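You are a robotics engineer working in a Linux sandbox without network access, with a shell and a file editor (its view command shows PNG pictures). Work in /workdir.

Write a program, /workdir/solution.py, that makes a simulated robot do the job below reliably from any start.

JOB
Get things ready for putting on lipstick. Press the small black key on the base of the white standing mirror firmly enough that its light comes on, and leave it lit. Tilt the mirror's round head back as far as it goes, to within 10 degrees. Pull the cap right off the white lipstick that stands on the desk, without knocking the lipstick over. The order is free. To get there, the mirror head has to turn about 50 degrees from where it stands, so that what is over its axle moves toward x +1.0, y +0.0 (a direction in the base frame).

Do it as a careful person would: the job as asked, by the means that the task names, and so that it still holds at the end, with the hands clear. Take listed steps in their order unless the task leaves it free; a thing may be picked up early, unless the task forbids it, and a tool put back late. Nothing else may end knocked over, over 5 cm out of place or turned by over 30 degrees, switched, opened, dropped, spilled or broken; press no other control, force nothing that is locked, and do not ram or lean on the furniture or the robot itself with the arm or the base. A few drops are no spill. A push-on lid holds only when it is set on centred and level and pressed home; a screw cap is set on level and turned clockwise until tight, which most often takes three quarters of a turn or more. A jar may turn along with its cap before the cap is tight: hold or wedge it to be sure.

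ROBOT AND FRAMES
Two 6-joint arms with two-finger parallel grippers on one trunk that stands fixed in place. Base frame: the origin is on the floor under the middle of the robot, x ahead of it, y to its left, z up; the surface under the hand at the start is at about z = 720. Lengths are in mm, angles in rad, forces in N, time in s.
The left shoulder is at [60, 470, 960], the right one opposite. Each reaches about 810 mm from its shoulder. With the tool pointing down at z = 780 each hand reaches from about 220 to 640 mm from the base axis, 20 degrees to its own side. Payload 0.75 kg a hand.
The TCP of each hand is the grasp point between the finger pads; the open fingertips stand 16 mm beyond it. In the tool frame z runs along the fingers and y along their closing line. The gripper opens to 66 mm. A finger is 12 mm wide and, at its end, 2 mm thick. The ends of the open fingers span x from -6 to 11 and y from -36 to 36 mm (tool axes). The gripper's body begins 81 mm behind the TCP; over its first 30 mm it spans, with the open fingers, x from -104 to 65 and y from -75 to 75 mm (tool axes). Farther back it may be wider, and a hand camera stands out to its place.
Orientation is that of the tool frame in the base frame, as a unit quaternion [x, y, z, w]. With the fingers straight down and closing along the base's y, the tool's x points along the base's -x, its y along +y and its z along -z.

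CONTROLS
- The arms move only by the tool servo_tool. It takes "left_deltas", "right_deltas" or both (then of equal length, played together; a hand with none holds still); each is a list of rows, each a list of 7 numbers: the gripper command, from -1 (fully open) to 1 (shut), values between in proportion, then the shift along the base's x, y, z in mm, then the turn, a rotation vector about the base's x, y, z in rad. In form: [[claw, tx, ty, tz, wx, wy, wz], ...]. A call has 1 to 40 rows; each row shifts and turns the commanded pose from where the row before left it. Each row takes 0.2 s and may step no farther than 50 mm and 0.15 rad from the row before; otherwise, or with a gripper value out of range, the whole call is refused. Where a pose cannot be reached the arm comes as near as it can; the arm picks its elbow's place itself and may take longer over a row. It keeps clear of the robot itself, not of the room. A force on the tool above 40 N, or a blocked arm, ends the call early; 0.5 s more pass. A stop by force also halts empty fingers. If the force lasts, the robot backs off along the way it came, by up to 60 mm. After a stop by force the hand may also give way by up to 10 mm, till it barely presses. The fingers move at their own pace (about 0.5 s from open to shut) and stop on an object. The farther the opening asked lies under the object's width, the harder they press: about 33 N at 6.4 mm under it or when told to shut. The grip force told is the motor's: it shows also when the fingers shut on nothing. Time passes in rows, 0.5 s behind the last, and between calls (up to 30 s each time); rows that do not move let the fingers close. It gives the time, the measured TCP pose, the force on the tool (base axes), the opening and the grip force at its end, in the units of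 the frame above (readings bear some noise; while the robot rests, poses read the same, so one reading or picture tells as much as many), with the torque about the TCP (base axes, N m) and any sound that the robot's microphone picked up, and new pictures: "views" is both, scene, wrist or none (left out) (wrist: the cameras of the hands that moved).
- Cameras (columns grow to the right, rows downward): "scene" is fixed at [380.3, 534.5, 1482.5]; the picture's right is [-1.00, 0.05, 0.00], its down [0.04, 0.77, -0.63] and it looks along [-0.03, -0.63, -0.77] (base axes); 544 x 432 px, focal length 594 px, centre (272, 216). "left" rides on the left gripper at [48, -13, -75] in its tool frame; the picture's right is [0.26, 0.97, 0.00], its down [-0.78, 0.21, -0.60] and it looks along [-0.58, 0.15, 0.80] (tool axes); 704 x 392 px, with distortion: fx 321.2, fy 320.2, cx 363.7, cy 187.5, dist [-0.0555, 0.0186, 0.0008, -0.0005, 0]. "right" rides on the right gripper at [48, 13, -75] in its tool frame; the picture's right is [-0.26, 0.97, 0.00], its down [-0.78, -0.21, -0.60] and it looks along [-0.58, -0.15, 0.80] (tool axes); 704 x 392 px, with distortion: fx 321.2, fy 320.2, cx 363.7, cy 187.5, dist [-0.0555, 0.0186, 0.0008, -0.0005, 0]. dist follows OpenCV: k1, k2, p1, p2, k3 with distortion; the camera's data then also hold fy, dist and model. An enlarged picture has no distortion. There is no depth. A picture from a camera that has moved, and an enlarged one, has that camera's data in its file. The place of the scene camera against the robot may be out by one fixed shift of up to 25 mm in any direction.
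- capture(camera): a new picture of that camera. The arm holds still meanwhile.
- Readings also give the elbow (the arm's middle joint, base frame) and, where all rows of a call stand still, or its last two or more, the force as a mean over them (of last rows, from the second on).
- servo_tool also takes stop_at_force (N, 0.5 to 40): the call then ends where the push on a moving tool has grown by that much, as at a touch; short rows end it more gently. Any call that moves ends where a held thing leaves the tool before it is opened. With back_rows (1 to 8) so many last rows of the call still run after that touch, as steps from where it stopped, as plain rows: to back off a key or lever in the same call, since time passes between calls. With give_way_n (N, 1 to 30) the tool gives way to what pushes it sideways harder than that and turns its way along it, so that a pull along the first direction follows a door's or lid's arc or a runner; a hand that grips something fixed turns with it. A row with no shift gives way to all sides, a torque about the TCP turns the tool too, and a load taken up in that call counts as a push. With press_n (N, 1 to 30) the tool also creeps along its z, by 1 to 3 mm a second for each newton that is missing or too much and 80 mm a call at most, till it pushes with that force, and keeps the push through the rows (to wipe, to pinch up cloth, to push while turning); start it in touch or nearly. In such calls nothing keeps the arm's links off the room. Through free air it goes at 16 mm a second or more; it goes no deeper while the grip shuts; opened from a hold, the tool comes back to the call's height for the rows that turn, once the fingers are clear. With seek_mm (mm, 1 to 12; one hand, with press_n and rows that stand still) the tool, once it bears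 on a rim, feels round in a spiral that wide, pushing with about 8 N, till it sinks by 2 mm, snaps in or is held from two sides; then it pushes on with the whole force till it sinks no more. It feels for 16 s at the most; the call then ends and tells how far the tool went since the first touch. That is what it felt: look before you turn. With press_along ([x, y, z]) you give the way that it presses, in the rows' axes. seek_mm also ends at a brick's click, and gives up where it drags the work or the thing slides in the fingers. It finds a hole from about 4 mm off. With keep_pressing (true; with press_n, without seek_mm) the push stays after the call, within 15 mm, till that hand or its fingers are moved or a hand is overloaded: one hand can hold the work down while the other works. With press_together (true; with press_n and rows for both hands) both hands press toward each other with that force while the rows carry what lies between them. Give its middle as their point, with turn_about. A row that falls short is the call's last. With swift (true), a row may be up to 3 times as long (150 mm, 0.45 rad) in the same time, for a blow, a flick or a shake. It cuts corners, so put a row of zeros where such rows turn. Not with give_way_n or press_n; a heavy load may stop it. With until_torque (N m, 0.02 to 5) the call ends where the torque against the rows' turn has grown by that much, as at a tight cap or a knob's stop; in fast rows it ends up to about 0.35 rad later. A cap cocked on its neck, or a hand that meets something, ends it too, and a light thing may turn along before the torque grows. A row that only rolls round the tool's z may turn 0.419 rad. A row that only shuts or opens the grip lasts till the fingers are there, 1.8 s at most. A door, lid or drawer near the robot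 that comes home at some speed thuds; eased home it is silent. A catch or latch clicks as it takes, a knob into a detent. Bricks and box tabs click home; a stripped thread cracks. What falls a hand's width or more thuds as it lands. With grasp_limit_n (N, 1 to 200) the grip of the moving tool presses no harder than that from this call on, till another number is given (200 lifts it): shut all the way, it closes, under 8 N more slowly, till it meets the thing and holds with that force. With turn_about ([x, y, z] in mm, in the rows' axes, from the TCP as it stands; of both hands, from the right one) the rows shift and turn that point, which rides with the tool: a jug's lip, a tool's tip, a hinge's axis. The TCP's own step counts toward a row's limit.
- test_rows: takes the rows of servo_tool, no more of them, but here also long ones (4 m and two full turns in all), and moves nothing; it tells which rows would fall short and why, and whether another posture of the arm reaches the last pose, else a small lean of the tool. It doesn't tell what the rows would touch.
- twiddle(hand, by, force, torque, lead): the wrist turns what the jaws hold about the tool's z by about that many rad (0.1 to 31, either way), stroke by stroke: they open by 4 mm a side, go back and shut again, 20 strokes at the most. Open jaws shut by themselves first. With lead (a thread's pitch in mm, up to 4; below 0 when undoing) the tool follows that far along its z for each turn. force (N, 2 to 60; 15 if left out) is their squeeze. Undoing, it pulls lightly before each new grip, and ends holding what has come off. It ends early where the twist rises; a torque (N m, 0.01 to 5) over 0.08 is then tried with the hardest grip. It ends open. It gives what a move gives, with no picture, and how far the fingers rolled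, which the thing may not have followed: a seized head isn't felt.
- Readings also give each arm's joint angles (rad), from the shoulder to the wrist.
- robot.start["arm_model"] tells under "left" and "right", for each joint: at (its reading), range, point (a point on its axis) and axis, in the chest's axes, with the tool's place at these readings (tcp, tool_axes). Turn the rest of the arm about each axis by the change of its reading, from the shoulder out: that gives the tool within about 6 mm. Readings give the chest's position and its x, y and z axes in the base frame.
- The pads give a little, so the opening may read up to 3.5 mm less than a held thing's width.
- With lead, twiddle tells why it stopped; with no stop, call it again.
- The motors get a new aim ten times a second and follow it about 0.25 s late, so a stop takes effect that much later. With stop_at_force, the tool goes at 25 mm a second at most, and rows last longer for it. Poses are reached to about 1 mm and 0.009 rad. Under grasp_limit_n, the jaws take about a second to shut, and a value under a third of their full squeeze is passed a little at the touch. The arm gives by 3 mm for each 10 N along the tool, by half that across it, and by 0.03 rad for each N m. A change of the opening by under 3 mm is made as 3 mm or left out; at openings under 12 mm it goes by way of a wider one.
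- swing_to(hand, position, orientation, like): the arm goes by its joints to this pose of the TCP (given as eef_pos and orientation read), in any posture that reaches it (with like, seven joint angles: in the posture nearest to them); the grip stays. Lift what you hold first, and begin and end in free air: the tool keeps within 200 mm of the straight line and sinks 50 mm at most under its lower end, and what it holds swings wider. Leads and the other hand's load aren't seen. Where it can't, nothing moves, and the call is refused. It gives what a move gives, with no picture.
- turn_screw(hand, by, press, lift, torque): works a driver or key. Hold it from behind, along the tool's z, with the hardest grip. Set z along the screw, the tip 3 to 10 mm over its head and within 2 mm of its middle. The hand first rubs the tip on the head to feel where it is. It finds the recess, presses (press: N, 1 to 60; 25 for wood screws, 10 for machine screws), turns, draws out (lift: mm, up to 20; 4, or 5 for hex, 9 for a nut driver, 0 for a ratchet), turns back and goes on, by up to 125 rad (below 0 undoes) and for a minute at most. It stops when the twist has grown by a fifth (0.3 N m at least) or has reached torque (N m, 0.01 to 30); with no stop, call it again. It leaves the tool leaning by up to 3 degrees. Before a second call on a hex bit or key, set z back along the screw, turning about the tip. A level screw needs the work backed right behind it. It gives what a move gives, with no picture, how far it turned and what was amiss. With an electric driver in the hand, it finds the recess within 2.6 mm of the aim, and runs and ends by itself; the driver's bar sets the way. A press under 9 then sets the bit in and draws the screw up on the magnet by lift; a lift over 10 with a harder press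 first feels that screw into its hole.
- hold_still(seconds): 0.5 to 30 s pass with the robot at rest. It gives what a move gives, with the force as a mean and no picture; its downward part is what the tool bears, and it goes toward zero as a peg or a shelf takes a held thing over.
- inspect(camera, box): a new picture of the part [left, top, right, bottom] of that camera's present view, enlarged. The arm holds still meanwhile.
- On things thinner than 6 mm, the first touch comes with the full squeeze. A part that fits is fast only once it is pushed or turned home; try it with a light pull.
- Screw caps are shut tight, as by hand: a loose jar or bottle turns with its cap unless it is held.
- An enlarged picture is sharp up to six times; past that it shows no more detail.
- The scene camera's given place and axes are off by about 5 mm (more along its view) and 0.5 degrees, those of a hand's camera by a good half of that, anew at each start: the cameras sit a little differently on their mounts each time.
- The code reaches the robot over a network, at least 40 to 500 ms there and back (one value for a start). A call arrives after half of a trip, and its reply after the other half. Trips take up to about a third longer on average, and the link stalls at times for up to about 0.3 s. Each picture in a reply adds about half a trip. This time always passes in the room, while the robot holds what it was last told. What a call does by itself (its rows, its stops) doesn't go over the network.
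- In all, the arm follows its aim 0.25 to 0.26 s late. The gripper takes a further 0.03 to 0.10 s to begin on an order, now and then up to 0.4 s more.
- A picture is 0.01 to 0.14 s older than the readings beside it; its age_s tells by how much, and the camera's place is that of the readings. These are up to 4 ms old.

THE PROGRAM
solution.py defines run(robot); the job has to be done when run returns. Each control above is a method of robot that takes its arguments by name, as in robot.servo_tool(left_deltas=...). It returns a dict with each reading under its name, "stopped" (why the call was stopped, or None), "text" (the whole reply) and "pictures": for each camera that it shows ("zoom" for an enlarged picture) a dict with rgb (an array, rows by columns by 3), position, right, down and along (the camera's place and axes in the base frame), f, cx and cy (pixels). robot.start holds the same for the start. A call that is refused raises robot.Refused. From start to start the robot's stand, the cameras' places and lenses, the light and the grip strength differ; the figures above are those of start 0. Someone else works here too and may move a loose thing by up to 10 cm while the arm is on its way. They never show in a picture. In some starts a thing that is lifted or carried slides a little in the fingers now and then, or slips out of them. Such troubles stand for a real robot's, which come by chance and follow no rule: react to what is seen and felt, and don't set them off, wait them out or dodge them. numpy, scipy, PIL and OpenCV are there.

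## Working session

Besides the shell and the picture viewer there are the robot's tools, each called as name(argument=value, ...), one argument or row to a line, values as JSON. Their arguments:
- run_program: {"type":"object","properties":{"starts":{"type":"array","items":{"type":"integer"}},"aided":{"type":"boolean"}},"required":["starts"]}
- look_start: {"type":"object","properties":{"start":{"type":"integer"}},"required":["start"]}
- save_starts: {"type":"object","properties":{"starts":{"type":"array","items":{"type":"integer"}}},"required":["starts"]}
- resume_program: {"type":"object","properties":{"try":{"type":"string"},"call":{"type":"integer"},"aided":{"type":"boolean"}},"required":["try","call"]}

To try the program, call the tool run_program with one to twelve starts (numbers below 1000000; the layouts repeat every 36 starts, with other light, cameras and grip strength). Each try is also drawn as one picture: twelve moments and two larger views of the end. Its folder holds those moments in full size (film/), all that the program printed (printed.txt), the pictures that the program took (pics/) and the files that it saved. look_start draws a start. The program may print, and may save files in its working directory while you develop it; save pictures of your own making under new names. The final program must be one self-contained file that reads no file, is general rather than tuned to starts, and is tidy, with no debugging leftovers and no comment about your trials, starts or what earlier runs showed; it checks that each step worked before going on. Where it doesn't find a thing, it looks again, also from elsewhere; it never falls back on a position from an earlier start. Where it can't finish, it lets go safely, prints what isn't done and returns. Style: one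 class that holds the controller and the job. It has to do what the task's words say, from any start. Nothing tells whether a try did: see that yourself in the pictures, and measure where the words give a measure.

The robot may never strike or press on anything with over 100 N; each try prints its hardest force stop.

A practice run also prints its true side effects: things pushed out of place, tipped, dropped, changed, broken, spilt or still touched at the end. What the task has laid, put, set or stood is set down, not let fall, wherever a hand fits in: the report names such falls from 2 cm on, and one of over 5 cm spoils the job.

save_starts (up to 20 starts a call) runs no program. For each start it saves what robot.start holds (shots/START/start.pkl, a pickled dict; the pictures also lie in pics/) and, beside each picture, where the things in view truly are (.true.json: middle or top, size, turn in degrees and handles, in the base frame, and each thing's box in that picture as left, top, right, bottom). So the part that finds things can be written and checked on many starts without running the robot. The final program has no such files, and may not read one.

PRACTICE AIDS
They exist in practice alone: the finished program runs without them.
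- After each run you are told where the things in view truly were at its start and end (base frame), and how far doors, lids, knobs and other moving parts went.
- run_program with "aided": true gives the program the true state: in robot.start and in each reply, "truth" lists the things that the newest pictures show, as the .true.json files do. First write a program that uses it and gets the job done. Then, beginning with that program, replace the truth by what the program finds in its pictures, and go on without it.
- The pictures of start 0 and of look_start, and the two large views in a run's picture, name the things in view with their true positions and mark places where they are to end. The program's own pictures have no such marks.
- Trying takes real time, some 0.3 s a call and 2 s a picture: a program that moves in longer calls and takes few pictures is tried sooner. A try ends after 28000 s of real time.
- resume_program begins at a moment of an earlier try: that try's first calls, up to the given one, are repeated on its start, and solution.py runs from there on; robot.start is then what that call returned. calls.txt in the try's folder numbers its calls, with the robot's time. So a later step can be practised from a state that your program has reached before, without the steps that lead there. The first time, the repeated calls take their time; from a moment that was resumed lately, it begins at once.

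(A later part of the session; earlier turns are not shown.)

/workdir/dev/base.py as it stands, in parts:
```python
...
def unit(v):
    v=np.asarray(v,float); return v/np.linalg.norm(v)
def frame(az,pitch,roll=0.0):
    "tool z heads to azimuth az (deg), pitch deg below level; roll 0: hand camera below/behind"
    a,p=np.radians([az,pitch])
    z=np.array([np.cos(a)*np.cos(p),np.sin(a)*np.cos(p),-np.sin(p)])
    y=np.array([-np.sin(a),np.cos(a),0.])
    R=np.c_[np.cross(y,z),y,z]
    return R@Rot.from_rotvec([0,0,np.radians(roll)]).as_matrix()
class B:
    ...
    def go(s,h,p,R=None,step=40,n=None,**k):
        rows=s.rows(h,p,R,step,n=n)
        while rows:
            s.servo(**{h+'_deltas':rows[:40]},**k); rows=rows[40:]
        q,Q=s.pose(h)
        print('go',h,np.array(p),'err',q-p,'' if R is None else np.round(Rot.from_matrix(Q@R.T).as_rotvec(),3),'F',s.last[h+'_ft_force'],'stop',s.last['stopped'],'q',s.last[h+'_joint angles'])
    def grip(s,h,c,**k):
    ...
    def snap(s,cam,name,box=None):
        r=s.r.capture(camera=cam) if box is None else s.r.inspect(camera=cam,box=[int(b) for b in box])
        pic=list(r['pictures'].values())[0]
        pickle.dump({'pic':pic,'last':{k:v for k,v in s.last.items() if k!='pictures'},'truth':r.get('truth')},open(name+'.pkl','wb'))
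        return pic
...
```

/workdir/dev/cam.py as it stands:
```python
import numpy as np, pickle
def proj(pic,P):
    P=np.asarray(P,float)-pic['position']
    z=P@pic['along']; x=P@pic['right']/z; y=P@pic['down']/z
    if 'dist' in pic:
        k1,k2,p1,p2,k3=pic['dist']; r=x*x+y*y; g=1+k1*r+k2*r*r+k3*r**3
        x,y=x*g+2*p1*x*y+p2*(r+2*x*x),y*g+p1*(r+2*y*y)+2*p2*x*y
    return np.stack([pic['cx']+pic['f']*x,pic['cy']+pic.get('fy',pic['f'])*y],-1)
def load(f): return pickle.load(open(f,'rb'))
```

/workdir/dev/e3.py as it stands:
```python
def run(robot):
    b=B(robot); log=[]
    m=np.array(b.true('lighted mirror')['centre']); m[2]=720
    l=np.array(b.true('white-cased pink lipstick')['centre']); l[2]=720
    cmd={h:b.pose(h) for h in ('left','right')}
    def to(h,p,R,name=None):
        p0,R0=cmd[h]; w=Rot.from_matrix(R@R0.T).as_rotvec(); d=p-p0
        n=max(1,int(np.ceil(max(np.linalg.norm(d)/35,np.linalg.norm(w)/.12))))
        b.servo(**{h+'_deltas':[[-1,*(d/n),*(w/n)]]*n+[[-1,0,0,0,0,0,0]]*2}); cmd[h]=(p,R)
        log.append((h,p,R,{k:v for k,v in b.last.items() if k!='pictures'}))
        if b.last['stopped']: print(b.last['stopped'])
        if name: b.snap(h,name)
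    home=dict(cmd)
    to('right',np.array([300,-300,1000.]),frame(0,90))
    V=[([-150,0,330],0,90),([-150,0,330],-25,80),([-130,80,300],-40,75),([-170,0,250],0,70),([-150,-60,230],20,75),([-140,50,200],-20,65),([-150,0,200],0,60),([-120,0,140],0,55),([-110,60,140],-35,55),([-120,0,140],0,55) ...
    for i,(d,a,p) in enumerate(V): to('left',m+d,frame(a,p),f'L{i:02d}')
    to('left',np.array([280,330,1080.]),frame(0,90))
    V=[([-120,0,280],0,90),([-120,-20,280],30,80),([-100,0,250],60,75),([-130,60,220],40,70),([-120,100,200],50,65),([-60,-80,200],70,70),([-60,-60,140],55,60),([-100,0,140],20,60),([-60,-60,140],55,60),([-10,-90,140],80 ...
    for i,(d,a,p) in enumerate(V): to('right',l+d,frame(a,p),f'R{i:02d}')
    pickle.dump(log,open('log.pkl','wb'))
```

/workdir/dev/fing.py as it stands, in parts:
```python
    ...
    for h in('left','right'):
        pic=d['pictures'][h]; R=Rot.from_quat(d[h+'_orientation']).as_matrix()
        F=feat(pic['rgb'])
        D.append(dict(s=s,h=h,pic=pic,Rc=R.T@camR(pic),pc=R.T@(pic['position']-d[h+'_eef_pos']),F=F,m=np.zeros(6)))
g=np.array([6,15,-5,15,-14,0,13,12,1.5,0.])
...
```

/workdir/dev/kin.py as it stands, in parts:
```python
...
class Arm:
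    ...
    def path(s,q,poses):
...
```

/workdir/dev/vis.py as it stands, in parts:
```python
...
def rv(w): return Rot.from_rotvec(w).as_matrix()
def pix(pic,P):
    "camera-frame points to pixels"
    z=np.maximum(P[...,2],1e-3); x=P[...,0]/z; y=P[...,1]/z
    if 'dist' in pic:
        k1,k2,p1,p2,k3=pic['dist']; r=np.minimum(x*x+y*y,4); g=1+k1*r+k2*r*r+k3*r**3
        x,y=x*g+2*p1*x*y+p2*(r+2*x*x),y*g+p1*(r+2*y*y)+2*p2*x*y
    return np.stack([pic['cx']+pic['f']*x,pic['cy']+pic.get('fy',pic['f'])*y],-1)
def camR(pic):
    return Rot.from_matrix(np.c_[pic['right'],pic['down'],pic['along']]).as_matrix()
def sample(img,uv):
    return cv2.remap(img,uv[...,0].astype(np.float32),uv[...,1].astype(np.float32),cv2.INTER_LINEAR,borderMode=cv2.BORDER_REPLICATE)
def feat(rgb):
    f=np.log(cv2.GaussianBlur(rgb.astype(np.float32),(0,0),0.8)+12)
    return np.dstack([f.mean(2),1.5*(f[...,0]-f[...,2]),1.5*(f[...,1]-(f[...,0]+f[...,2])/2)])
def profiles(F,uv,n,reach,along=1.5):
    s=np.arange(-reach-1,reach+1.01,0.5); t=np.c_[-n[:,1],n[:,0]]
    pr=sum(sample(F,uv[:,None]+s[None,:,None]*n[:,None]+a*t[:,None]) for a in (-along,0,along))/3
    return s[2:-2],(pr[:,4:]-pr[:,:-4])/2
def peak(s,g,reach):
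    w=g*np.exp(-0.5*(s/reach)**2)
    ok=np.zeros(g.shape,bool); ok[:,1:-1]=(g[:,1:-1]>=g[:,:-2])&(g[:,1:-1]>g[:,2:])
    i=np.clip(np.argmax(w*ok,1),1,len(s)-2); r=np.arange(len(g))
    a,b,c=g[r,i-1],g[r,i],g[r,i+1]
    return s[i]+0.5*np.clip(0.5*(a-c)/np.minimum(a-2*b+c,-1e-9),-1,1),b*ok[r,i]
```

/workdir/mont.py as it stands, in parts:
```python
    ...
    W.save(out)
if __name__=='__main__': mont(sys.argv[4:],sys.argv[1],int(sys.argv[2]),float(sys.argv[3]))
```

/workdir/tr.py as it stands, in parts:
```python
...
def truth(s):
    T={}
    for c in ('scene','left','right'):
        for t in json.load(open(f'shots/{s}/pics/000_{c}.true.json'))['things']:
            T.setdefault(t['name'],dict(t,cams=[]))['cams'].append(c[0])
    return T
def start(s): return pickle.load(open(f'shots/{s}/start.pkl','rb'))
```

```bash
cd /workdir; cat > dev/mfit.py <<'E'
import sys; sys.path.insert(0,'dev'); sys.path.insert(0,'.')
from vis import *; from tr import *; from kin import *; from cam import load
np.set_printoptions(precision=2,suppress=True,linewidth=150)
def nrm(v): return v/np.linalg.norm(v,axis=-1,keepdims=True)
def ring(c,ax,n):
    u=nrm(np.cross(ax,[0,1.,0])); a=np.arange(n)[:,None]*2*np.pi/n
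    r=np.cos(a)*u+np.sin(a)*np.cross(ax,u); return r,np.cross(ax,r)
def circle(c,ax,rad,n):
    r,t=ring(c,ax,n); return c+rad*r,t
def disc(c,ax,rad,half,edge,eye,n):
    r,t=ring(c,ax,n); v=eye-(c+rad*r); vr=(v*r).sum(1); vz=v@ax
    b=np.arctan(-vr/np.where(abs(vz)<1e-6,1e-6,vz))[:,None]
    return c+(rad-edge+edge*np.cos(b))*r+(np.sign(b)*(half-edge)+edge*np.sin(b))*ax,t
def rod(a,b,rad,eye,n):
    a=np.array(a,float);b=np.array(b,float); t=nrm(b-a); c=a+np.linspace(0,1,n)[:,None]*(b-a)
    v=eye-a; v=v-(v@t)*t; d=np.linalg.norm(v); v/=d; k=rad/d; s=np.cross(t,v)*np.sqrt(max(1-k*k,0))
    return np.vstack([c+rad*(k*v+s),c+rad*(k*v-s)]),np.tile(t,(2*n,1))
Z=np.array([0,0,1.])
names='kr kz br bh be py pr barz barr hr hh he hx gr gx'.split()
G0=np.array([9.5,18,66,16,4,104,9,55,9,90,9,4,1,73,-9.])
def mirror(g,eye,tilt=np.radians(10)):
    kr,kz,br,bh,be,py,pr,barz,barr,hr,hh,he,hx,gr,gx=g
    ax=np.array([np.cos(tilt),0,-np.sin(tilt)]); c=np.array([0,0,210.])
    parts=[circle(np.array([-42,0,kz]),Z,kr,16),disc(Z*bh/2,Z,br,bh/2,be,eye,40),rod([0,-75,barz],[0,75,barz],barr,eye,10),
      rod([0,py,90],[0,py,195],pr,eye,10),rod([0,-py,90],[0,-py,195],pr,eye,10),disc(c+hx*ax,ax,hr,hh,he,eye,48),circle(c+gx*ax,ax,gr,48)]
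    P=np.vstack([p for p,t in parts]); T=np.vstack([t for p,t in parts]); I=np.concatenate([[i]*len(p) for i,(p,t) in enumerate(parts)])
    v=eye-P; k=((c-P)@ax)/(v@ax); hit=P+k[:,None]*v
    vis=~((I<5)&(k>0)&(k<1)&(np.linalg.norm(hit-c,axis=1)<hr+5))
    k=-P[:,0]/v[:,0]; hit=P+k[:,None]*v
    vis&=~((I<2)&(k>0)&(((abs(hit[:,2]-barz)<16)&(abs(hit[:,1])<115))|((abs(hit[:,1])<16)&(hit[:,2]<barz))))
    if (eye-c)@ax>0: vis&=I!=6
    return P,T,I,vis
def lip(l,eye):
    parts=[rod(l+Z*6,l+Z*68,9,eye,8),circle(l+Z*73,Z,9,12)]
    return np.vstack([p for p,t in parts]),np.vstack([t for p,t in parts])
FG=np.array([7.12,16.98,-2.05,17.13,-15.46,3.7,12.82,14.8,3.99])
def finger(half,s):
    xa,za,xb,zb,xc,yc,xd,yd,th=FG
    return np.array([[xd,s*(half+yd),-10],[xa,s*(half+th),za],[xa,s*half,za],[xb,s*half,zb],[xc,s*(half+yc),-20]])
def fout(half):
    P=[];T=[];S=[]
    for s in(-1,1):
        D,E,A,B,C=finger(half,s)
        for a,b,n in((D,E,14),(A,B,8),((B+C)/2,B,10)):
            t=np.linspace(.12,.88,n)[:,None]; P.append(a+t*(b-a)); T.append(np.tile(nrm(b-a)*(-1 if n==10 else 1),(n,1))); S+= [s]*n
    return np.vstack(P),np.vstack(T),np.array(S)
def uvn(pic,R,p,P,T):
    uv=pix(pic,(P-p)@R); t=nrm(pix(pic,(P+T*.2-p)@R)-uv); return uv,np.c_[-t[:,1],t[:,0]]
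def mount(pic,Rc,pc,F):
    P,T,S=fout(33); m=np.zeros(6)
    f=lambda m:uvn(pic,Rc@rv(m[3:]),pc+m[:3],P,T)
    G=np.minimum(cv2.GaussianBlur(F[...,0],(0,0),2),4.8); uv,n=f(m); n=n*S[:,None]
    sh=np.mgrid[-40:41:2,-40:41:2].reshape(2,-1).T
    k=sh[np.argmax((sample(G,uv+5*n+sh[:,None])-sample(G,uv-5*n+sh[:,None])).mean(1))]; m[:3]=-Rc@np.r_[k*100/321,0]
    W=1/np.array([3,3,3,.005,.005,.005])**2
    for reach in(14,10,8,5,3,3):
        uv,n=f(m); n=n*S[:,None]; s,gr=profiles(F,uv,n,reach); off,st=peak(s,np.maximum(gr[...,0],0),reach); w=(st>.05)/(1+(off/(reach/4))**2)
        Jm=np.array([((f(m+e)[0]-uv)*n).sum(1)/1e-4 for e in np.eye(6)*1e-4]).T
        m+=np.linalg.solve(Jm.T@(Jm*w[:,None])+np.diag(W),Jm.T@(w*off)-W*m)
    return Rc@rv(m[3:]),pc+m[:3]
def fmask(pic,Rc,pc):
    M=np.zeros((392,704),np.uint8)
    for s in(-1,1):
        u=pix(pic,(finger(33,s)-pc)@Rc); poly=np.vstack([u[1]+8*(u[0]-u[1]),u[1:4],u[3]+8*(u[4]-u[3]),[352+s*2000,1500]])
        cv2.fillPoly(M,[poly.round().astype(np.int32)],1)
    return cv2.dilate(M,np.ones((9,9)))
def edgemaps(F,M,r):
    gx=cv2.Sobel(F,cv2.CV_32F,1,0,scale=1/8); gy=cv2.Sobel(F,cv2.CV_32F,0,1,scale=1/8); out=[]
    for a in np.arange(8)*np.pi/8:
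        c,s=np.float32(np.cos(a)),np.float32(np.sin(a))
        g=np.clip((np.linalg.norm(c*gx+s*gy,axis=2)-1.5*np.linalg.norm(c*gy-s*gx,axis=2))/.04,0,1)*(M==0)
        g=cv2.GaussianBlur(cv2.dilate(g,np.ones((r,r))),(0,0),r/2); out.append((g-.7*cv2.blur(g,(6*r,6*r)))*(M==0))
    return np.array(out)
def model(d,g):
    eye=d['p']-d['m']; P,T,I,vis=mirror(g,eye); Q,U=lip(d['l']-d['m'],eye)
    return np.vstack([P,Q])+d['m'],np.vstack([T,U]),np.r_[I,[7]*len(Q)],np.r_[vis,[True]*len(Q)]
def seen(d,uv,P):
    i=uv.round().astype(int); ok=(i[:,0]>2)&(i[:,0]<701)&(i[:,1]>2)&(i[:,1]<389)&((P-d['p'])@d['R'][:,2]>20)
    return ok&(d['M'][np.clip(i[:,1],0,391),np.clip(i[:,0],0,703)]==0)
def coarse(d,g):
    rng=np.random.default_rng(0)
    for r,sig in((11,1),(7,.4),(4,.15)):
        E=edgemaps(d['F'],d['M'],r); P,T,I,vis=model(d,g); P=P[vis];T=T[vis]; uv,n=uvn(d['pic'],d['R'],d['p'],P,T)
        k=np.round(np.arctan2(n[:,1],n[:,0])/np.pi*8).astype(int)%8
        x=rng.normal(size=(4000,6))*sig*[10,10,10,.03,.03,.03]; x[0]=0; Rs=d['R']@rv(x[:,3:])
        u=pix(d['pic'],np.einsum('hpi,hij->hpj',P[None]-(d['p']+x[:,:3])[:,None],Rs)).round().astype(int)
        ok=(u[...,0]>=0)&(u[...,0]<704)&(u[...,1]>=0)&(u[...,1]<392)
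        sc=(E[k,np.clip(u[...,1],0,391),np.clip(u[...,0],0,703)]*ok).sum(1); b=np.argmax(sc); d['R']=Rs[b]; d['p']=d['p']+x[b,:3]
def getviews(run,s,only=None):
    import glob; D=[]; st=start(s); T=truth(s); mt={}
    for f in sorted(glob.glob(f'runs/{run}/[LR]??.pkl')):
        e=load(f); h='left' if f[-7]=='L' else 'right'; pic=e['pic']; L=e['last']; F=feat(pic['rgb'])
        R=Rot.from_quat(L[h+'_orientation']).as_matrix(); t=np.array(L[h+'_eef_pos'])
        if h not in mt: mt[h]=mount(pic,R.T@camR(pic),R.T@(pic['position']-t),F)
        Rc,pc=mt[h]
        D.append(dict(n=f[-7:-4],s=s,h=h,pic=pic,F=F,M=fmask(pic,Rc,pc),Rc=Rc,pc=pc,Rt=R,t=t,R=R@Rc,p=t+R@pc,q=np.array(L[h+'_joint angles'])[J],L=L,
          m=np.r_[T['lighted mirror']['centre'][:2],720],l=np.r_[T['white-cased pink lipstick']['centre'][:2],720]))
    return D
def draw(d,g):
    im=d['pic']['rgb'].copy(); P,T,I,vis=model(d,g); uv,n=uvn(d['pic'],d['R'],d['p'],P,T)
    for u in uv[vis&seen(d,uv,P)]: cv2.circle(im,tuple((u*8).round().astype(int)),10,(255,0,0),-1,cv2.LINE_AA,3)
    cv2.putText(im,f"{d['s']} {d['n']}",(5,380),0,.7,(255,255,0),2); return im
def refine(D,g,reaches,shape=True):
    for reach in reaches:
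        N=len(g); Hs=np.eye(N)*(.05 if shape else 1e9); bs=np.zeros(N); keep=[]
        for d in D:
            P,T,I,vis=model(d,g); uv,n=uvn(d['pic'],d['R'],d['p'],P,T); ok=vis&seen(d,uv,P)
            s,gr=profiles(d['F'],uv,n,reach); off,st=peak(s,np.linalg.norm(gr,axis=2),reach); w=ok*np.minimum(st/.05,1)/(1+(off/(reach/4))**2)
            Jm=np.array([((pix(d['pic'],(P-d['p']-e[:3])@(rv(e[3:])@d['R']))-uv)*n).sum(1)/1e-4 for e in np.eye(6)*1e-4]).T
            Jg=np.array([((pix(d['pic'],(model(d,g+e)[0]-d['p'])@d['R'])-uv)*n).sum(1)/1e-3 for e in np.eye(N)*1e-3]).T
            A=Jm.T@(Jm*w[:,None])+np.diag(1/np.array([10,10,10,.03,.03,.03])**2); Bm=Jm.T@(Jg*w[:,None]); a=Jm.T@(w*off); Ai=np.linalg.inv(A)
            Hs+=Jg.T@(Jg*w[:,None])-Bm.T@Ai@Bm; bs+=Jg.T@(w*off)-Bm.T@Ai@a; keep.append((Ai,Bm,a)); d['res']=np.median(abs(off[ok])); d['A']=A; d['I']=I[ok]; d['off']=off[ok]
        dg=np.linalg.solve(Hs,bs); g=g+dg
        for d,(Ai,Bm,a) in zip(D,keep): x=Ai@(a-Bm@dg); d['p']=d['p']+x[:3]; d['R']=rv(x[3:])@d['R']
        print(reach,g,np.median([d['res'] for d in D]).round(2))
    return g
if __name__=='__main__':
    D=getviews('005_start1',1)+getviews('005_start6',6)
    for d in D: coarse(d,G0)
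    g=refine(D,G0,[10,8,8],False)
    good=[d for d in D if d['n'] in('L00','L01','L02','L03','L04','L05','L06','R03','R04','R12','R13')]
    g=refine(good,g,[10,10,8,8,6,6,5,4,4,3,3])
    print(dict(zip(names,g.round(1)))); print([(d['n'],round(d['res'],2)) for d in good])
    ims=[draw(d,g) for d in good[0:22:4]]
    cv2.imwrite('v/a.png',np.vstack([np.hstack(ims[i:i+2]) for i in(0,2,4)])[...,::-1])
E
time python3 dev/mfit.py | tail -5
```

```text
4 [  8.63  17.33  66.21  15.83   2.21 105.12   9.25  56.72   7.89  90.22   8.63   3.93  -0.69  69.8   -8.53] 0.28
3 [  8.63  17.32  66.22  15.9    2.29 105.13   9.25  56.68   7.95  90.27   8.52   3.87  -0.63  69.81  -8.45] 0.27
3 [  8.64  17.33  66.23  15.93   2.32 105.14   9.25  56.69   8.    90.3    8.46   3.84  -0.6   69.81  -8.41] 0.25
{'kr': np.float64(8.6), 'kz': np.float64(17.3), 'br': np.float64(66.2), 'bh': np.float64(15.9), 'be': np.float64(2.3), 'py': np.float64(105.1), 'pr': np.float64(9.2), 'barz': np.float64(56.7), 'barr': np.float64(8.0), 'hr': np.float64(90.3), 'hh': np.float64(8.5), 'he': np.float64(3.8), 'hx': np.float64(-0.6), 'gr': np.float64(69.8), 'gx': np.float64(-8.4)}
[('L00', np.float64(0.25)), ('L01', np.float64(0.23)), ('L02', np.float64(0.27)), ('L03', np.float64(0.26)), ('L04', np.float64(0.25)), ('L05', np.float64(0.37)), ('L06', np.float64(1.02)), ('R03', np.float64(0.29)), ('R04', np.float64(0.3)), ('R12', np.float64(0.36)), ('R13', np.float64(0.34)), ('L00', np.float64(0.19)), ('L01', np.float64(0.23)), ('L02', np.float64(0.21)), ('L03', np.float64(0.21)), ('L04', np.float64(0.19)), ('L05', np.float64(0.21)), ('L06', np.float64(0.28)), ('R03', np.float64(0.2)), ('R04', np.float64(0.21)), ('R12', np.float64(1.01)), ('R13', np.float64(0.2))]
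real	0m45.772s
user	0m42.771s
sys	0m2.360s
```

View /workdir/v/a.png

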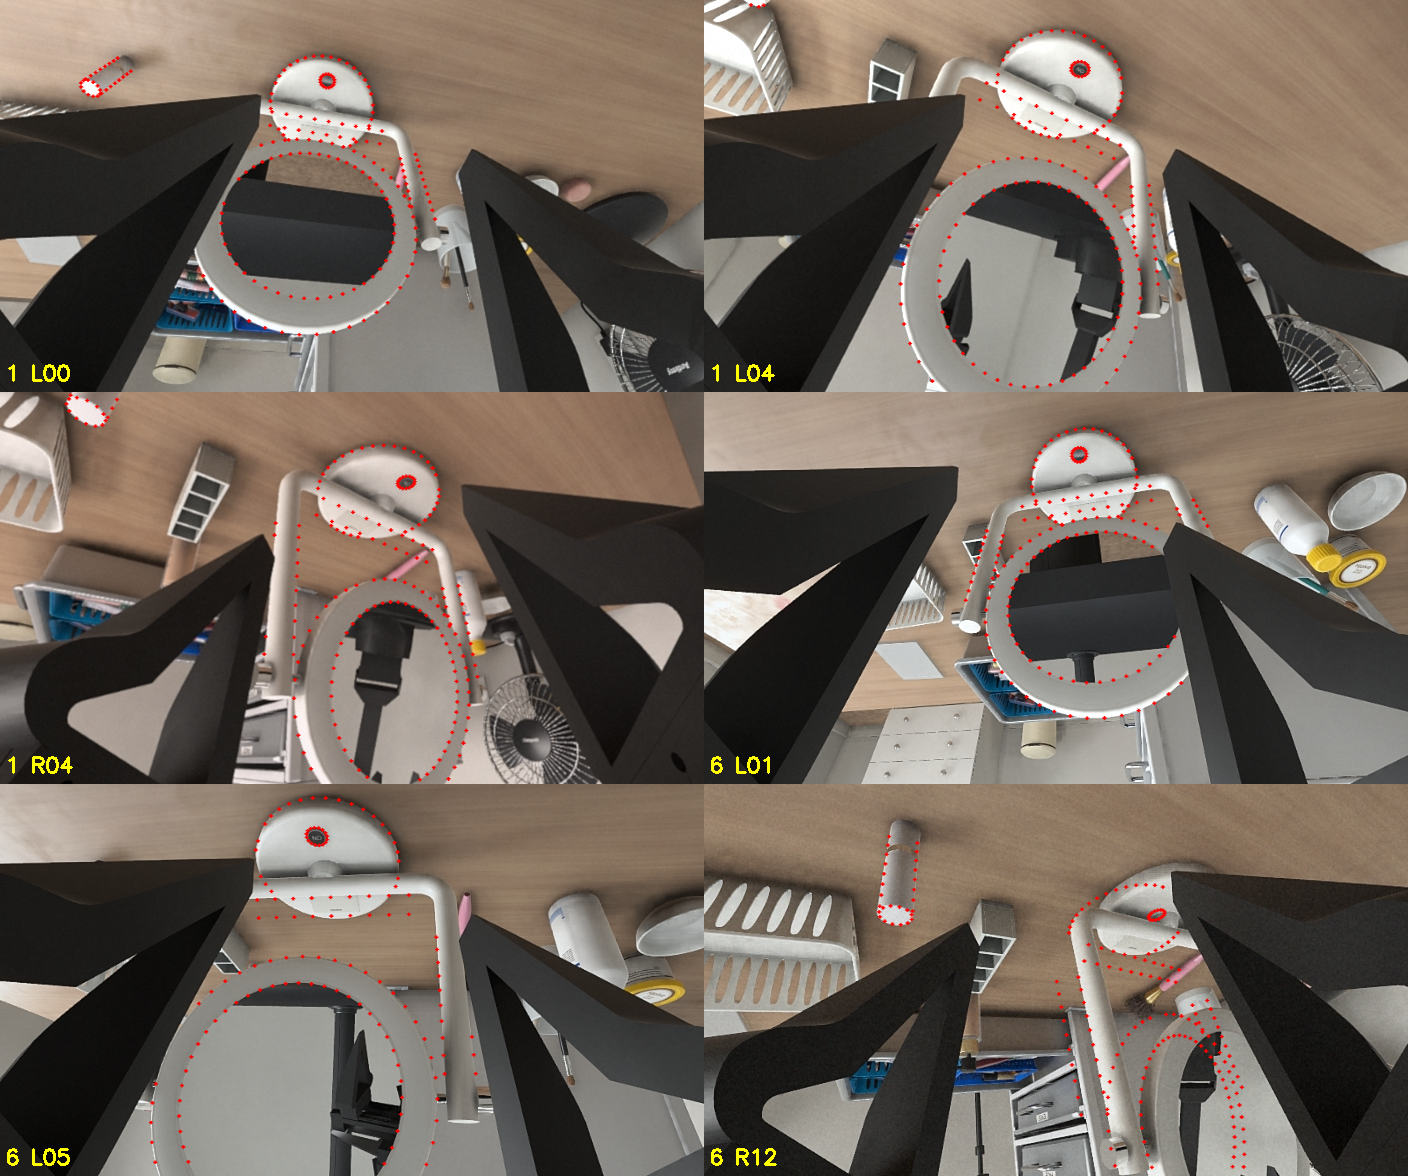

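```bash
cd /workdir; cat > dev/mfit2.py <<'E'
from mfit import *
G1=np.array([8.6,17.3,66.2,16,2.3,104,9,39,9,90.3,8.5,3.8,-.6,69.8,-8.4])
D=getviews('005_start1',1)+getviews('005_start6',6)
for d in D: coarse(d,G1)
g=refine(D,G1,[10,8,8],False)
good=[d for d in D if d['n'] in('L00','L01','L02','L03','L04','L05','R03','R04','R13')]
g=refine(good,g,[12,12,10,8,8,6,6,5,4,4,3,3])
refine(D,g,[8,6,6,4,4,3,3],False)
print(dict(zip(names,g.round(1).tolist())))
for d in D:
    Rt=d['R']@d['Rc'].T; t=d['p']-Rt@d['pc']
    print(d['s'],d['n'],'res %.2f n %d'%(d['res'],len(d['off'])),'dpos',t-d['t'],'drot',np.degrees(Rot.from_matrix(Rt@d['Rt'].T).as_rotvec()))
pickle.dump([{k:v for k,v in d.items() if k not in('F','M')} for d in D],open('dev/D.pkl','wb'))
ims=[draw(d,g) for d in good[0:16:4]]
cv2.imwrite('v/a.png',np.vstack([np.hstack(ims[i:i+2]) for i in(0,2)])[...,::-1])
E
python3 dev/mfit2.py | tail -63
```

```text
{'kr': 8.6, 'kz': 17.3, 'br': 66.2, 'bh': 16.0, 'be': 2.3, 'py': 105.1, 'pr': 9.3, 'barz': 31.5, 'barr': 9.1, 'hr': 90.2, 'hh': 8.0, 'he': 3.1, 'hx': -0.7, 'gr': 69.7, 'gx': -8.4}
1 L00 res 0.23 n 193 dpos [ 5.89  0.78 -0.28] drot [ 3.78 -3.59 -2.16]
1 L01 res 0.19 n 181 dpos [ 6.09 -0.45  0.56] drot [ 3.62 -3.85 -2.13]
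1 L02 res 0.23 n 196 dpos [ 3.97  1.6  -0.35] drot [ 4.37 -3.09 -2.66]
1 L03 res 0.25 n 195 dpos [ 5.57 -3.95  4.48] drot [ 2.81 -3.91 -3.54]
1 L04 res 0.21 n 178 dpos [ 5.08 -3.68  3.34] drot [ 2.85 -3.99 -3.33]
1 L05 res 0.24 n 155 dpos [ 2.63 -4.53  2.6 ] drot [ 3.29 -3.03 -4.36]
1 L06 res 0.34 n 163 dpos [ 3.22 -8.75  6.05] drot [ 2.48 -3.54 -4.2 ]
1 L07 res 0.31 n 127 dpos [  0.72 -11.61   5.9 ] drot [ 2.32 -2.67 -5.07]
1 L08 res 0.37 n 130 dpos [-4.25 -7.55  0.72] drot [ 3.18 -1.65 -5.63]
1 L09 res 0.38 n 118 dpos [  0.61 -11.82   5.76] drot [ 2.38 -2.63 -5.13]
1 L10 res 0.31 n 126 dpos [ 3.28 -9.18  6.37] drot [ 2.45 -3.19 -4.59]
1 L11 res 0.48 n 112 dpos [  0.74 -14.43   5.49] drot [ 2.64 -2.58 -3.91]
1 L12 res 0.22 n 160 dpos [ 4.85 -3.89  3.56] drot [ 3.11 -3.49 -4.27]
1 L13 res 0.35 n 117 dpos [  0.21 -11.66   5.74] drot [ 2.42 -2.71 -5.13]
1 L14 res 0.21 n 100 dpos [ 0.37 -2.91  0.12] drot [ 2.96 -3.72 -4.  ]
1 L15 res 0.72 n 42 dpos [-24.88  11.45  -1.31] drot [-1.67 -4.73 -2.48]
1 L16 res 0.23 n 82 dpos [ 3.02 -0.42 -1.04] drot [ 3.28 -3.85 -3.19]
1 R00 res 0.20 n 85 dpos [ 7.45 -2.27 -4.2 ] drot [-2.08 -3.42  0.79]
1 R01 res 0.35 n 59 dpos [10.04 -1.67 -0.73] drot [-2.36 -2.51  2.38]
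1 R02 res 0.32 n 217 dpos [ 2.12  0.14 -1.68] drot [-2.61 -3.29  1.16]
1 R03 res 0.26 n 178 dpos [ 1.55  1.14 -0.16] drot [-1.77 -3.54  1.6 ]
1 R04 res 0.27 n 196 dpos [-1.33  1.31 -0.12] drot [-1.77 -3.47  1.63]
1 R05 res 0.32 n 186 dpos [-1.69 -0.61 -1.21] drot [-3.36 -2.34  1.97]
1 R06 res 0.31 n 139 dpos [-6.05  1.49 -0.42] drot [-2.59 -2.09  2.76]
1 R07 res 0.28 n 87 dpos [ 0.29  3.79 -0.21] drot [-1.15 -3.27  3.87]
1 R08 res 0.27 n 135 dpos [-5.38  0.98 -0.11] drot [-2.6  -1.95  2.95]
1 R09 res 0.41 n 193 dpos [-6.6  -1.22 -3.61] drot [-3.45 -1.64  2.48]
1 R10 res 0.30 n 135 dpos [-5.85  1.19 -0.08] drot [-2.53 -2.    2.85]
1 R11 res 0.40 n 177 dpos [-12.35   0.06  -2.94] drot [-2.76 -0.89  3.24]
1 R12 res 0.32 n 172 dpos [-3.09  2.73  0.19] drot [-1.74 -2.85  2.57]
1 R13 res 0.30 n 146 dpos [2.86 1.72 0.14] drot [-1.88 -3.77 -0.16]
6 L00 res 0.16 n 173 dpos [3.8  6.36 1.26] drot [ 1.7   0.88 -0.28]
6 L01 res 0.20 n 167 dpos [4.01 6.06 0.2 ] drot [1.75 0.74 0.15]
6 L02 res 0.18 n 193 dpos [ 2.22  5.81 -0.81] drot [1.49 0.84 0.16]
6 L03 res 0.20 n 204 dpos [5.55 6.61 0.54] drot [1.88 0.4  0.43]
6 L04 res 0.15 n 158 dpos [4.91 5.59 1.16] drot [1.94 0.69 0.55]
6 L05 res 0.18 n 141 dpos [ 4.99  6.7  -0.45] drot [1.85 0.46 0.57]
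6 L06 res 0.25 n 146 dpos [6.3  7.08 0.97] drot [1.83 0.17 0.68]
6 L07 res 0.20 n 101 dpos [7.08 6.54 2.09] drot [1.67 0.09 0.83]
6 L08 res 0.25 n 130 dpos [ 7.37  6.95 -0.11] drot [ 1.94 -0.06  0.8 ]
6 L09 res 0.26 n 101 dpos [7.05 6.7  2.19] drot [ 1.67 -0.02  0.87]
6 L10 res 0.25 n 121 dpos [5.1  5.74 2.51] drot [1.71 0.5  0.85]
6 L11 res 0.25 n 108 dpos [7.07 6.48 2.13] drot [1.65 0.05 0.95]
6 L12 res 0.17 n 140 dpos [4.93 6.34 0.31] drot [1.86 0.55 0.49]
6 L13 res 0.26 n 99 dpos [6.79 6.62 2.37] drot [1.66 0.14 0.92]
6 L14 res 0.24 n 120 dpos [ 4.18  6.69 -0.37] drot [1.75 0.5  0.25]
6 L15 res 0.32 n 41 dpos [ 7.52  6.73 -1.68] drot [1.5  0.85 0.12]
6 L16 res 0.17 n 78 dpos [3.84 6.41 0.45] drot [ 1.74  0.71 -0.05]
6 R00 res 0.14 n 73 dpos [ 1.02 -5.67 -0.55] drot [ 1.89  3.25 -1.33]
6 R01 res 0.23 n 72 dpos [-1.41 -2.85  0.78] drot [ 1.26  3.02 -2.06]
6 R02 res 0.26 n 223 dpos [-0.17 -3.14  2.62] drot [ 1.33  3.12 -2.05]
6 R03 res 0.16 n 178 dpos [ 0.87 -6.4   0.71] drot [ 0.81  3.23 -2.47]
6 R04 res 0.20 n 208 dpos [ 2.34 -6.87  1.02] drot [ 0.71  3.16 -2.65]
6 R05 res 0.24 n 203 dpos [ 1.2  -1.01  3.76] drot [ 1.92  2.46 -2.46]
6 R06 res 1.09 n 157 dpos [17.31 -3.87 -4.59] drot [1.67 1.24 6.64]
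6 R07 res 0.37 n 66 dpos [  6.13 -10.58  -3.05] drot [ 0.93  1.56 -3.22]
6 R08 res 1.17 n 163 dpos [11.17 -9.89 -4.05] drot [ 3.   -0.77  5.3 ]
6 R09 res 0.35 n 220 dpos [ 4.36 -1.49  5.85] drot [ 2.24  1.83 -2.58]
6 R10 res 1.12 n 154 dpos [14.76 -4.71 -4.68] drot [ 1.74 -0.46  5.74]
6 R11 res 1.29 n 172 dpos [  2.55 -17.55  -0.69] drot [ 7.27 -2.32 -1.47]
6 R12 res 0.24 n 120 dpos [ 4.13 -8.13  0.18] drot [ 0.73  2.9  -3.25]
6 R13 res 0.16 n 133 dpos [-0.71 -6.38  1.37] drot [ 0.85  3.28 -1.55]
```

View /workdir/v/a.png

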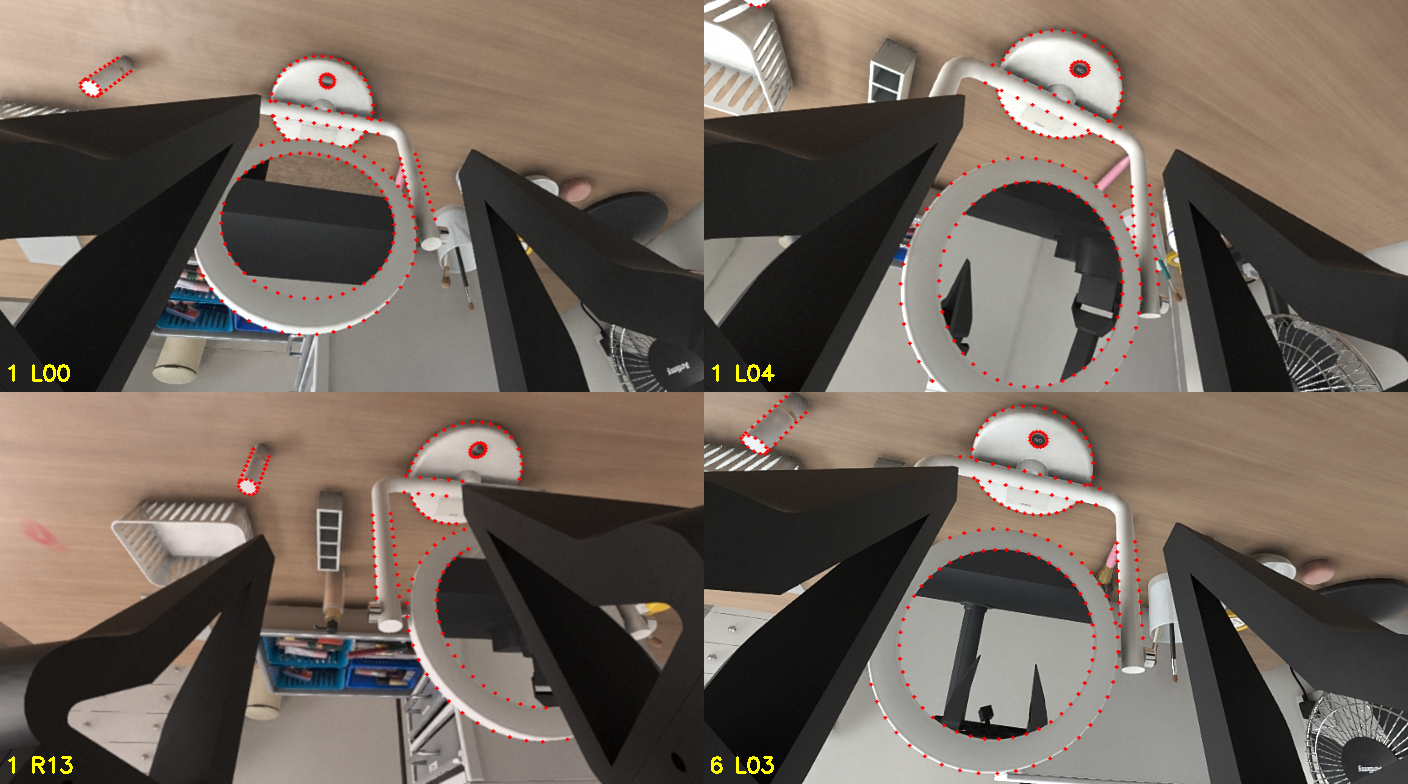

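```bash
cd /workdir; cat > dev/cal.py <<'E'
from mfit import *
from scipy.optimize import least_squares
D=load('dev/D.pkl')
for i in range(8): 
    o=np.concatenate([d['off'][d['I']==i] for d in D if d['res']<.3]); print(i,len(o),np.median(abs(o)).round(2),np.mean(abs(o)>1).round(2))
for s in(1,6):
  for h in('left','right'):
    A=Arm(start(s)['arm_model'][h]); V=[d for d in D if d['s']==s and d['h']==h and d['res']<.42 and len(d['off'])>70]
    def res(x,use,raw=False):
        x=x*use; out=[]
        for d in V:
            p0,R0,_,_=A.fk(d['q']); p,R,_,_=A.fk(d['q']+x[:6]); p=p-p0+d['t']; R=R@R0.T@d['Rt']
            p=p+R@x[6:9]; R=R@rv(x[9:12]); p=p+x[12:15]+np.cross(x[15:18],p-A.pt[1]); R=rv(x[15:18])@R
            e=np.r_[p+R@d['pc']-d['p'],Rot.from_matrix(R@d['Rc']@d['R'].T).as_rotvec()]
            out.append(np.r_[p-(d['p']-d['R']@d['Rc'].T@d['pc']),np.degrees(e[3:])] if raw else np.linalg.cholesky(np.linalg.inv(np.linalg.inv(d['A'])*.3+np.diag([.3,.3,.3,.001,.001,.001])**2)).T@e)
        return np.array(out) if raw else np.r_[np.concatenate(out),x/np.r_[[.05]*6,[5]*3,[.03]*3,[5]*3,[.02]*3]]
    for nm,use in(('joints',[1]*6+[0]*12),('tool+base',[0]*6+[1]*12),('joints+toolrot',[1]*6+[0]*3+[1]*3+[0]*6),('joints+tool',[1]*12+[0]*6),('all',[1]*18)):
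        use=np.array(use); r=least_squares(res,np.zeros(18),args=(use,),loss='soft_l1'); x=r.x*np.r_[[57.3]*6,[1]*3,[57.3]*3,[1]*3,[57.3]*3]
        print(s,h,nm,'rms',np.sqrt((res(r.x,use,True)**2).mean(0)),'x',x[use>0].round(1))
E
python3 dev/cal.py
```

```text
0 468 0.18 0.06
1 1056 0.16 0.04
2 685 0.26 0.13
3 340 0.19 0.12
4 372 0.22 0.15
5 1017 0.26 0.13
6 1210 0.18 0.03
7 644 0.4 0.13
1 left joints rms [0.75 1.03 0.71 0.12 0.39 0.18] x [ 1.8  0.7 -0.6 -5.   0.8 -0.3]
1 left tool+base rms [5.24 7.29 3.44 0.42 0.62 1.1 ] x [-10.6  -9.9 -28.3  -0.6   0.4  -0.9  31.4  25.5 -27.6   2.6  -3.6  -5.1]
1 left joints+toolrot rms [0.44 0.91 0.55 0.09 0.23 0.11] x [ 1.7  0.5 -0.4 -4.9  0.3 -0.1 -0.5  0.2  0.3]
1 left joints+tool rms [0.58 0.57 0.44 0.08 0.18 0.1 ] x [ 1.6  0.6 -0.3 -4.9  0.2 -0.2 -0.7 -1.2 -1.3 -0.4  0.2  0.2]
1 left all rms [0.33 0.36 0.32 0.07 0.13 0.1 ] x [ 1.4 -0.4  0.4 -4.8  0.1 -0.1  0.4 -0.  -0.2 -0.2  0.   0.1  2.  -3.9  2.3  0.6  0.2 -0.2]
1 right joints rms [1.32 1.43 2.09 0.41 0.17 0.45] x [ 1.2  0.2  0.1 -4.3 -0.1  0.8]
1 right tool+base rms [6.53 3.24 5.75 0.51 1.23 1.02] x [-14.5  21.8  -3.   -0.5   1.3  -0.3  14.7 -27.  -10.3  -1.7  -3.1   1.5]
1 right joints+toolrot rms [1.43 1.14 1.84 0.16 0.26 0.29] x [ 1.2  0.1  0.3 -4.2 -0.4  0.6  0.4  0.4  0.2]
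1 right joints+tool rms [0.94 0.83 1.5  0.23 0.24 0.26] x [ 1.1  0.3  0.4 -4.  -0.6  0.6 -2.3  1.1 -3.   0.4  0.2  0.1]
1 right all rms [0.95 0.75 1.3  0.19 0.19 0.27] x [ 1.1 -0.3  0.9 -3.9 -0.5  0.8 -1.8  1.  -2.2  0.2  0.1  0.2  2.3  1.2 -0.  -0.4 -0.3  0.2]
6 left joints rms [0.63 0.59 0.68 0.16 0.32 0.15] x [-0.7  0.3 -0.6  0.1  1.9 -1. ]
6 left tool+base rms [0.95 1.02 1.34 0.16 0.57 0.18] x [ 2.3 -1.8  8.5 -1.1  0.1 -0.1  4.8  7.7 16.5  0.8  0.3 -0. ]
6 left joints+toolrot rms [0.52 0.55 0.55 0.17 0.17 0.1 ] x [-0.7  0.2 -0.4 -0.1  1.6 -0.7 -0.1  0.4  0.1]
6 left joints+tool rms [0.54 0.59 0.41 0.15 0.13 0.1 ] x [-0.7  0.1 -0.2 -0.1  1.6 -0.8 -1.  -1.  -0.4 -0.1  0.3  0. ]
6 left all rms [0.29 0.29 0.29 0.09 0.09 0.08] x [-0.1 -0.4  0.5 -0.1  1.4 -0.1  0.6 -0.4  0.7 -0.3  0.  -0.   7.5 -0.5  3.   0.1  0.2 -0.1]
6 right joints rms [1.74 1.11 1.07 0.27 0.36 0.2 ] x [-1.5 -0.3  0.   3.2  1.2 -0.3]
6 right tool+base rms [4.17 3.15 6.72 0.61 0.34 0.46] x [  7.5 -13.   -6.5   0.9   0.6   0.4 -11.4  19.7   0.3   1.9   3.   -1.8]
6 right joints+toolrot rms [1.55 1.06 1.06 0.12 0.13 0.21] x [-1.5 -0.4  0.   2.9  1.1  0.1 -0.4  0.3 -0.1]
6 right joints+tool rms [1.33 0.78 1.05 0.14 0.13 0.18] x [-1.2 -0.2  0.2  3.   0.9  0.2 -1.  -2.  -1.9 -0.4  0.2 -0. ]
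6 right all rms [0.72 0.85 0.98 0.18 0.09 0.14] x [-0.7 -0.7  0.3  3.   1.   0.5 -1.   0.  -2.5 -0.1  0.2  0.1  4.9 -2.5 -2.3 -0.   0.2 -0.1]
```

```bash
cd /workdir; cat > dev/e4.py <<'E'
def run(robot):
    b=B(robot)
    pic=robot.start['pictures']['scene']
    def box(P,r=130):
        d=P-pic['position']; z=d@pic['along']; u=pic['cx']+pic['f']*(d@pic['right'])/z; v=pic['cy']+pic['f']*(d@pic['down'])/z; s=r*pic['f']/z
        return [max(0,u-s*1.2),max(0,v-s),min(544,u+s*1.2),min(432,v+s)]
    b.go('left',[280,330,1080])
    P=np.array([400,-170,900.])
    v=unit(P-pic['position']); print(v)
    for i,(R,c) in enumerate([(frame(0,90),-1),(frame(90,90),-1),(frame(90,35),-0.1),(frame(0,56),-0.1)]):
        b.claw['right']=c
        b.go('right',P,R); b.go('right',P,R)
        b.snap('scene',f'g{i}',box(P-R[:,2]*80,150))
E
cat dev/base.py dev/e4.py > solution.py
cat > dev/stiff.py <<'E'
import sys; sys.path.insert(0,'dev'); sys.path.insert(0,'.')
from cam import *; from base import *; from tr import *; from kin import *
for s in (1,6):
    d=start(s); A={h:Arm(d['arm_model'][h]) for h in ('left','right')}; X={h:[] for h in A}
    for h,p,R,L in load(f'runs/005_start{s}/log.pkl'):
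        q=np.array(L[h+'_joint angles'])[J]; pm=np.array(L[h+'_eef_pos']); Rm=Rot.from_quat(L[h+'_orientation']).as_matrix()
        qm,_=A[h].ik(pm,Rm,q); qc,e=A[h].ik(p,R,q); a,_,P,Ax=A[h].fk(qm)
        tau=np.cross(Ax,a-P)@np.array(L[h+'_ft_force'])/1000+Ax@np.array(L[h+'_wrist_torque'])
        X[h].append(np.r_[qc-qm,tau])
    for h in A:
        x=np.array(X[h]); print(s,h,'kp',np.array([-np.polyfit(x[:,j],x[:,6+j],1)[0] for j in range(6)]),'corr',np.array([np.corrcoef(x[:,j],x[:,6+j])[0,1] for j in range(6)]),'\n   tau min',x[:,6:].min(0),'max',x[:,6:].max(0))
E
python3 dev/stiff.py
```

```text
1 left kp [  57.91   40.95  359.49   -5.58 -140.59    0.64] corr [-0.26 -0.35 -0.83  0.1   0.37 -0.08] 
   tau min [-2.27 -3.78 -5.62 -0.65 -3.32 -0.1 ] max [1.87 3.36 5.86 0.75 3.55 0.09]
1 right kp [-53.27  35.1  259.54   0.18 -83.65  -0.87] corr [ 0.28 -0.35 -0.76 -0.04  0.53  0.58] 
   tau min [-1.29 -2.81 -4.65 -0.38 -3.23 -0.11] max [1.67 3.57 6.79 0.45 5.43 0.09]
6 left kp [ -59.32   34.65  276.28   -9.56 -227.69   -0.31] corr [ 0.17 -0.3  -0.79  0.26  0.6   0.04] 
   tau min [-2.77 -3.7  -5.36 -0.72 -3.86 -0.09] max [2.19 3.62 6.48 0.7  4.43 0.15]
6 right kp [ 36.98  28.86 257.69   1.23 -50.34  -0.51] corr [-0.2  -0.3  -0.86 -0.19  0.46  0.25] 
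   tau min [-1.54 -2.51 -4.73 -0.33 -2.98 -0.1 ] max [1.58 3.35 5.14 0.42 3.07 0.12]
```

run_program(
  starts=[14],
)

```text
start 14: the program ran to its end; ended at 14 s after 13 calls; force stops 0; side effects: none; picture: runs/006_start14/film.png
truly, at the start (base frame, mm): mirror light key middle [388.0, 80.0, 738.0], slid to -0.0 (shut 0.0, open 2.0); mirror head middle [431.0, 80.0, 930.0], turned to 10.0 degrees (shut -10.0, open 60.0); white-cased pink lipstick middle [420.0, -160.0, 735.0], turned 0.0 degrees; white-cased pink lipstick cap middle [420.0, -160.0, 771.0], turned 0.0 degrees; lid middle [500.0, 330.0, 847.0], turned 80.0 degrees; lipstick stand middle [525.0, -80.0, 739.0], turned 0.0 degrees; lighted mirror middle [430.0, 80.0, 831.0], turned -90.0 degrees; foundation pump middle [625.0, -72.0, 826.0], slid to -0.0 (shut 0.0, open 5.0); white basket middle [550.0, -260.0, 748.0], turned 3.0 degrees; foundation bottle middle [625.0, -70.0, 767.0], turned 0.0 degrees; micellar water bottle middle [500.0, 330.0, 786.0], turned 80.0 degrees; foundation brush middle [600.0, 311.0, 804.0], turned -9.0 degrees; blending brush middle [582.0, 359.0, 804.0], turned -130.0 degrees
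truly, at the end (base frame, mm): mirror light key middle [388.0, 80.0, 738.0], slid to -0.0 (shut 0.0, open 2.0); mirror head middle [431.0, 80.0, 930.0], turned to 10.0 degrees (shut -10.0, open 60.0); white-cased pink lipstick middle [420.0, -160.0, 735.0], turned 0.0 degrees; white-cased pink lipstick cap middle [420.0, -160.0, 771.0], turned 0.0 degrees; lipstick stand middle [525.0, -80.0, 739.0], turned 0.0 degrees; white basket middle [550.0, -260.0, 748.0], turned 3.0 degrees; foundation pump middle [625.0, -72.0, 826.0], slid to -0.0 (shut 0.0, open 5.0); foundation bottle middle [625.0, -70.0, 767.0], turned 0.0 degrees; lighted mirror middle [430.0, 80.0, 831.0], turned -90.0 degrees; lid middle [500.0, 330.0, 847.0], turned 80.0 degrees; micellar water bottle middle [500.0, 330.0, 786.0], turned 80.0 degrees; blending brush middle [582.0, 359.0, 804.0], turned -130.0 degrees; foundation brush middle [600.0, 311.0, 804.0], turned -9.0 degrees; gloss basket middle [787.0, -113.0, 756.0], turned -3.0 degrees; dip dish middle [510.0, 440.0, 735.0], turned 0.0 degrees; black-cased brown lip cream middle [773.0, 5.0, 757.0], turned 1.0 degrees
truly, parts that move: mirror light key slides from 0 (shut) to 2 (open) mm: -0 at the start, -0 to -0 on the way, -0 at the end; mirror head turns from -10 (shut) to 60 (open) degrees: 10 at the start, 10 to 10 on the way, 10 at the end; foundation pump slides from 0 (shut) to 5 (open) mm: -0 at the start, -0 to -0 on the way, -0 at the end; desk fan vanes turns from 0 (shut) to 180 (open) degrees: 0 at the start, 0 to 0 on the way, 0 at the end
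go left [ 280  330 1080] err [ 0.7 -1.8  2. ]  F [10.6, -8.1, 8.5] stop None q [0.569, -0.304, 0.0, 1.817, 0.003, 1.649, 0.567]
[-0.72 -0.29 -0.63]
go right [ 400. -170.  900.] err [-1.8  0.2  6.4] [ 0.01 -0.01 -0.  ] F [3.1, 2.8, 5.5] stop None q [0.726, 0.394, 0.0, 1.543, 0.0, 1.194, 0.728]
go right [ 400. -170.  900.] err [-1.  -1.1 -2.7] [-0.  0. -0.] F [-5.8, -4.2, 1.5] stop None q [0.721, 0.414, 0.0, 1.545, 0.003, 1.187, 0.721]
go right [ 400. -170.  900.] err [-0.3 -1.6 -2. ] [-0.01  0.03 -0.  ] F [-13.2, -11.8, -1.3] stop None q [0.716, 0.426, 0.0, 1.524, 0.012, 1.216, -0.857]
go right [ 400. -170.  900.] err [ 2.9  0.7 -3.4] [-0.    0.    0.01] F [9.2, 7.1, 3.2] stop None q [0.719, 0.426, 0.0, 1.527, 0.0, 1.19, -0.859]
go right [ 400. -170.  900.] err [-0.1  2.3  7.3] [-0.01 -0.01 -0.01] F [2.3, 1.8, 5.3] stop None q [0.393, 0.302, 0.0, 2.025, 1.314, 0.883, -2.117]
go right [ 400. -170.  900.] err [-1.   0.5  0.2] [ 0.01  0.   -0.  ] F [0.2, 2.4, 4.4] stop None q [0.382, 0.325, 0.0, 2.03, 1.335, 0.902, -2.152]
go right [ 400. -170.  900.] err [ -3.2  -4.6 -16.1] [ 0.13 -0.1   0.66] F [2.9, 3.5, -2.9] stop None q [0.698, 0.155, 0.0, 2.211, 0.782, 0.07, -0.702]
go right [ 400. -170.  900.] err [ -3.5  -5.9 -16.7] [ 0.12 -0.09  0.65] F [-1.3, 1.8, -5.3] stop None q [0.702, 0.155, 0.0, 2.21, 0.564, 0.066, -0.478]
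```

```bash
cd /workdir; python3 -c "
import sys; sys.path.insert(0,'dev')
from cam import *; from base import *
ims=[]
for i in range(4):
    d=load(f'runs/006_start14/g{i}.pkl'); p=d['pic']; L=d['last']; im=(255*(p['rgb']/255.)**.5).astype(np.uint8).copy()
    R=Rot.from_quat(L['right_orientation']).as_matrix(); t=np.array(L['right_eef_pos'])+[0,-13,3]
    c=np.array([[x,y,z] for x in(-104,65) for y in(-75,75) for z in(-81,-111)])
    u=proj(p,t+c@R.T).round().astype(int)
    for a in range(8):
        for k in(1,2,4):
            if not a&k: cv2.line(im,tuple(u[a]),tuple(u[a+k]),(255,0,0),1)
    for z in(16,0,-50,-100,-150,-200): cv2.circle(im,tuple(proj(p,t+R[:,2]*z).round().astype(int)),2,(0,255,0),-1)
    W=np.zeros((440,560,3),np.uint8); W[:im.shape[0],:im.shape[1]]=im; ims.append(W)
cv2.imwrite('v/a.png',cv2.resize(np.vstack([np.hstack(ims[:2]),np.hstack(ims[2:])]),None,fx=1.3,fy=1.3)[...,::-1])
"
```

```text
(no output)
```

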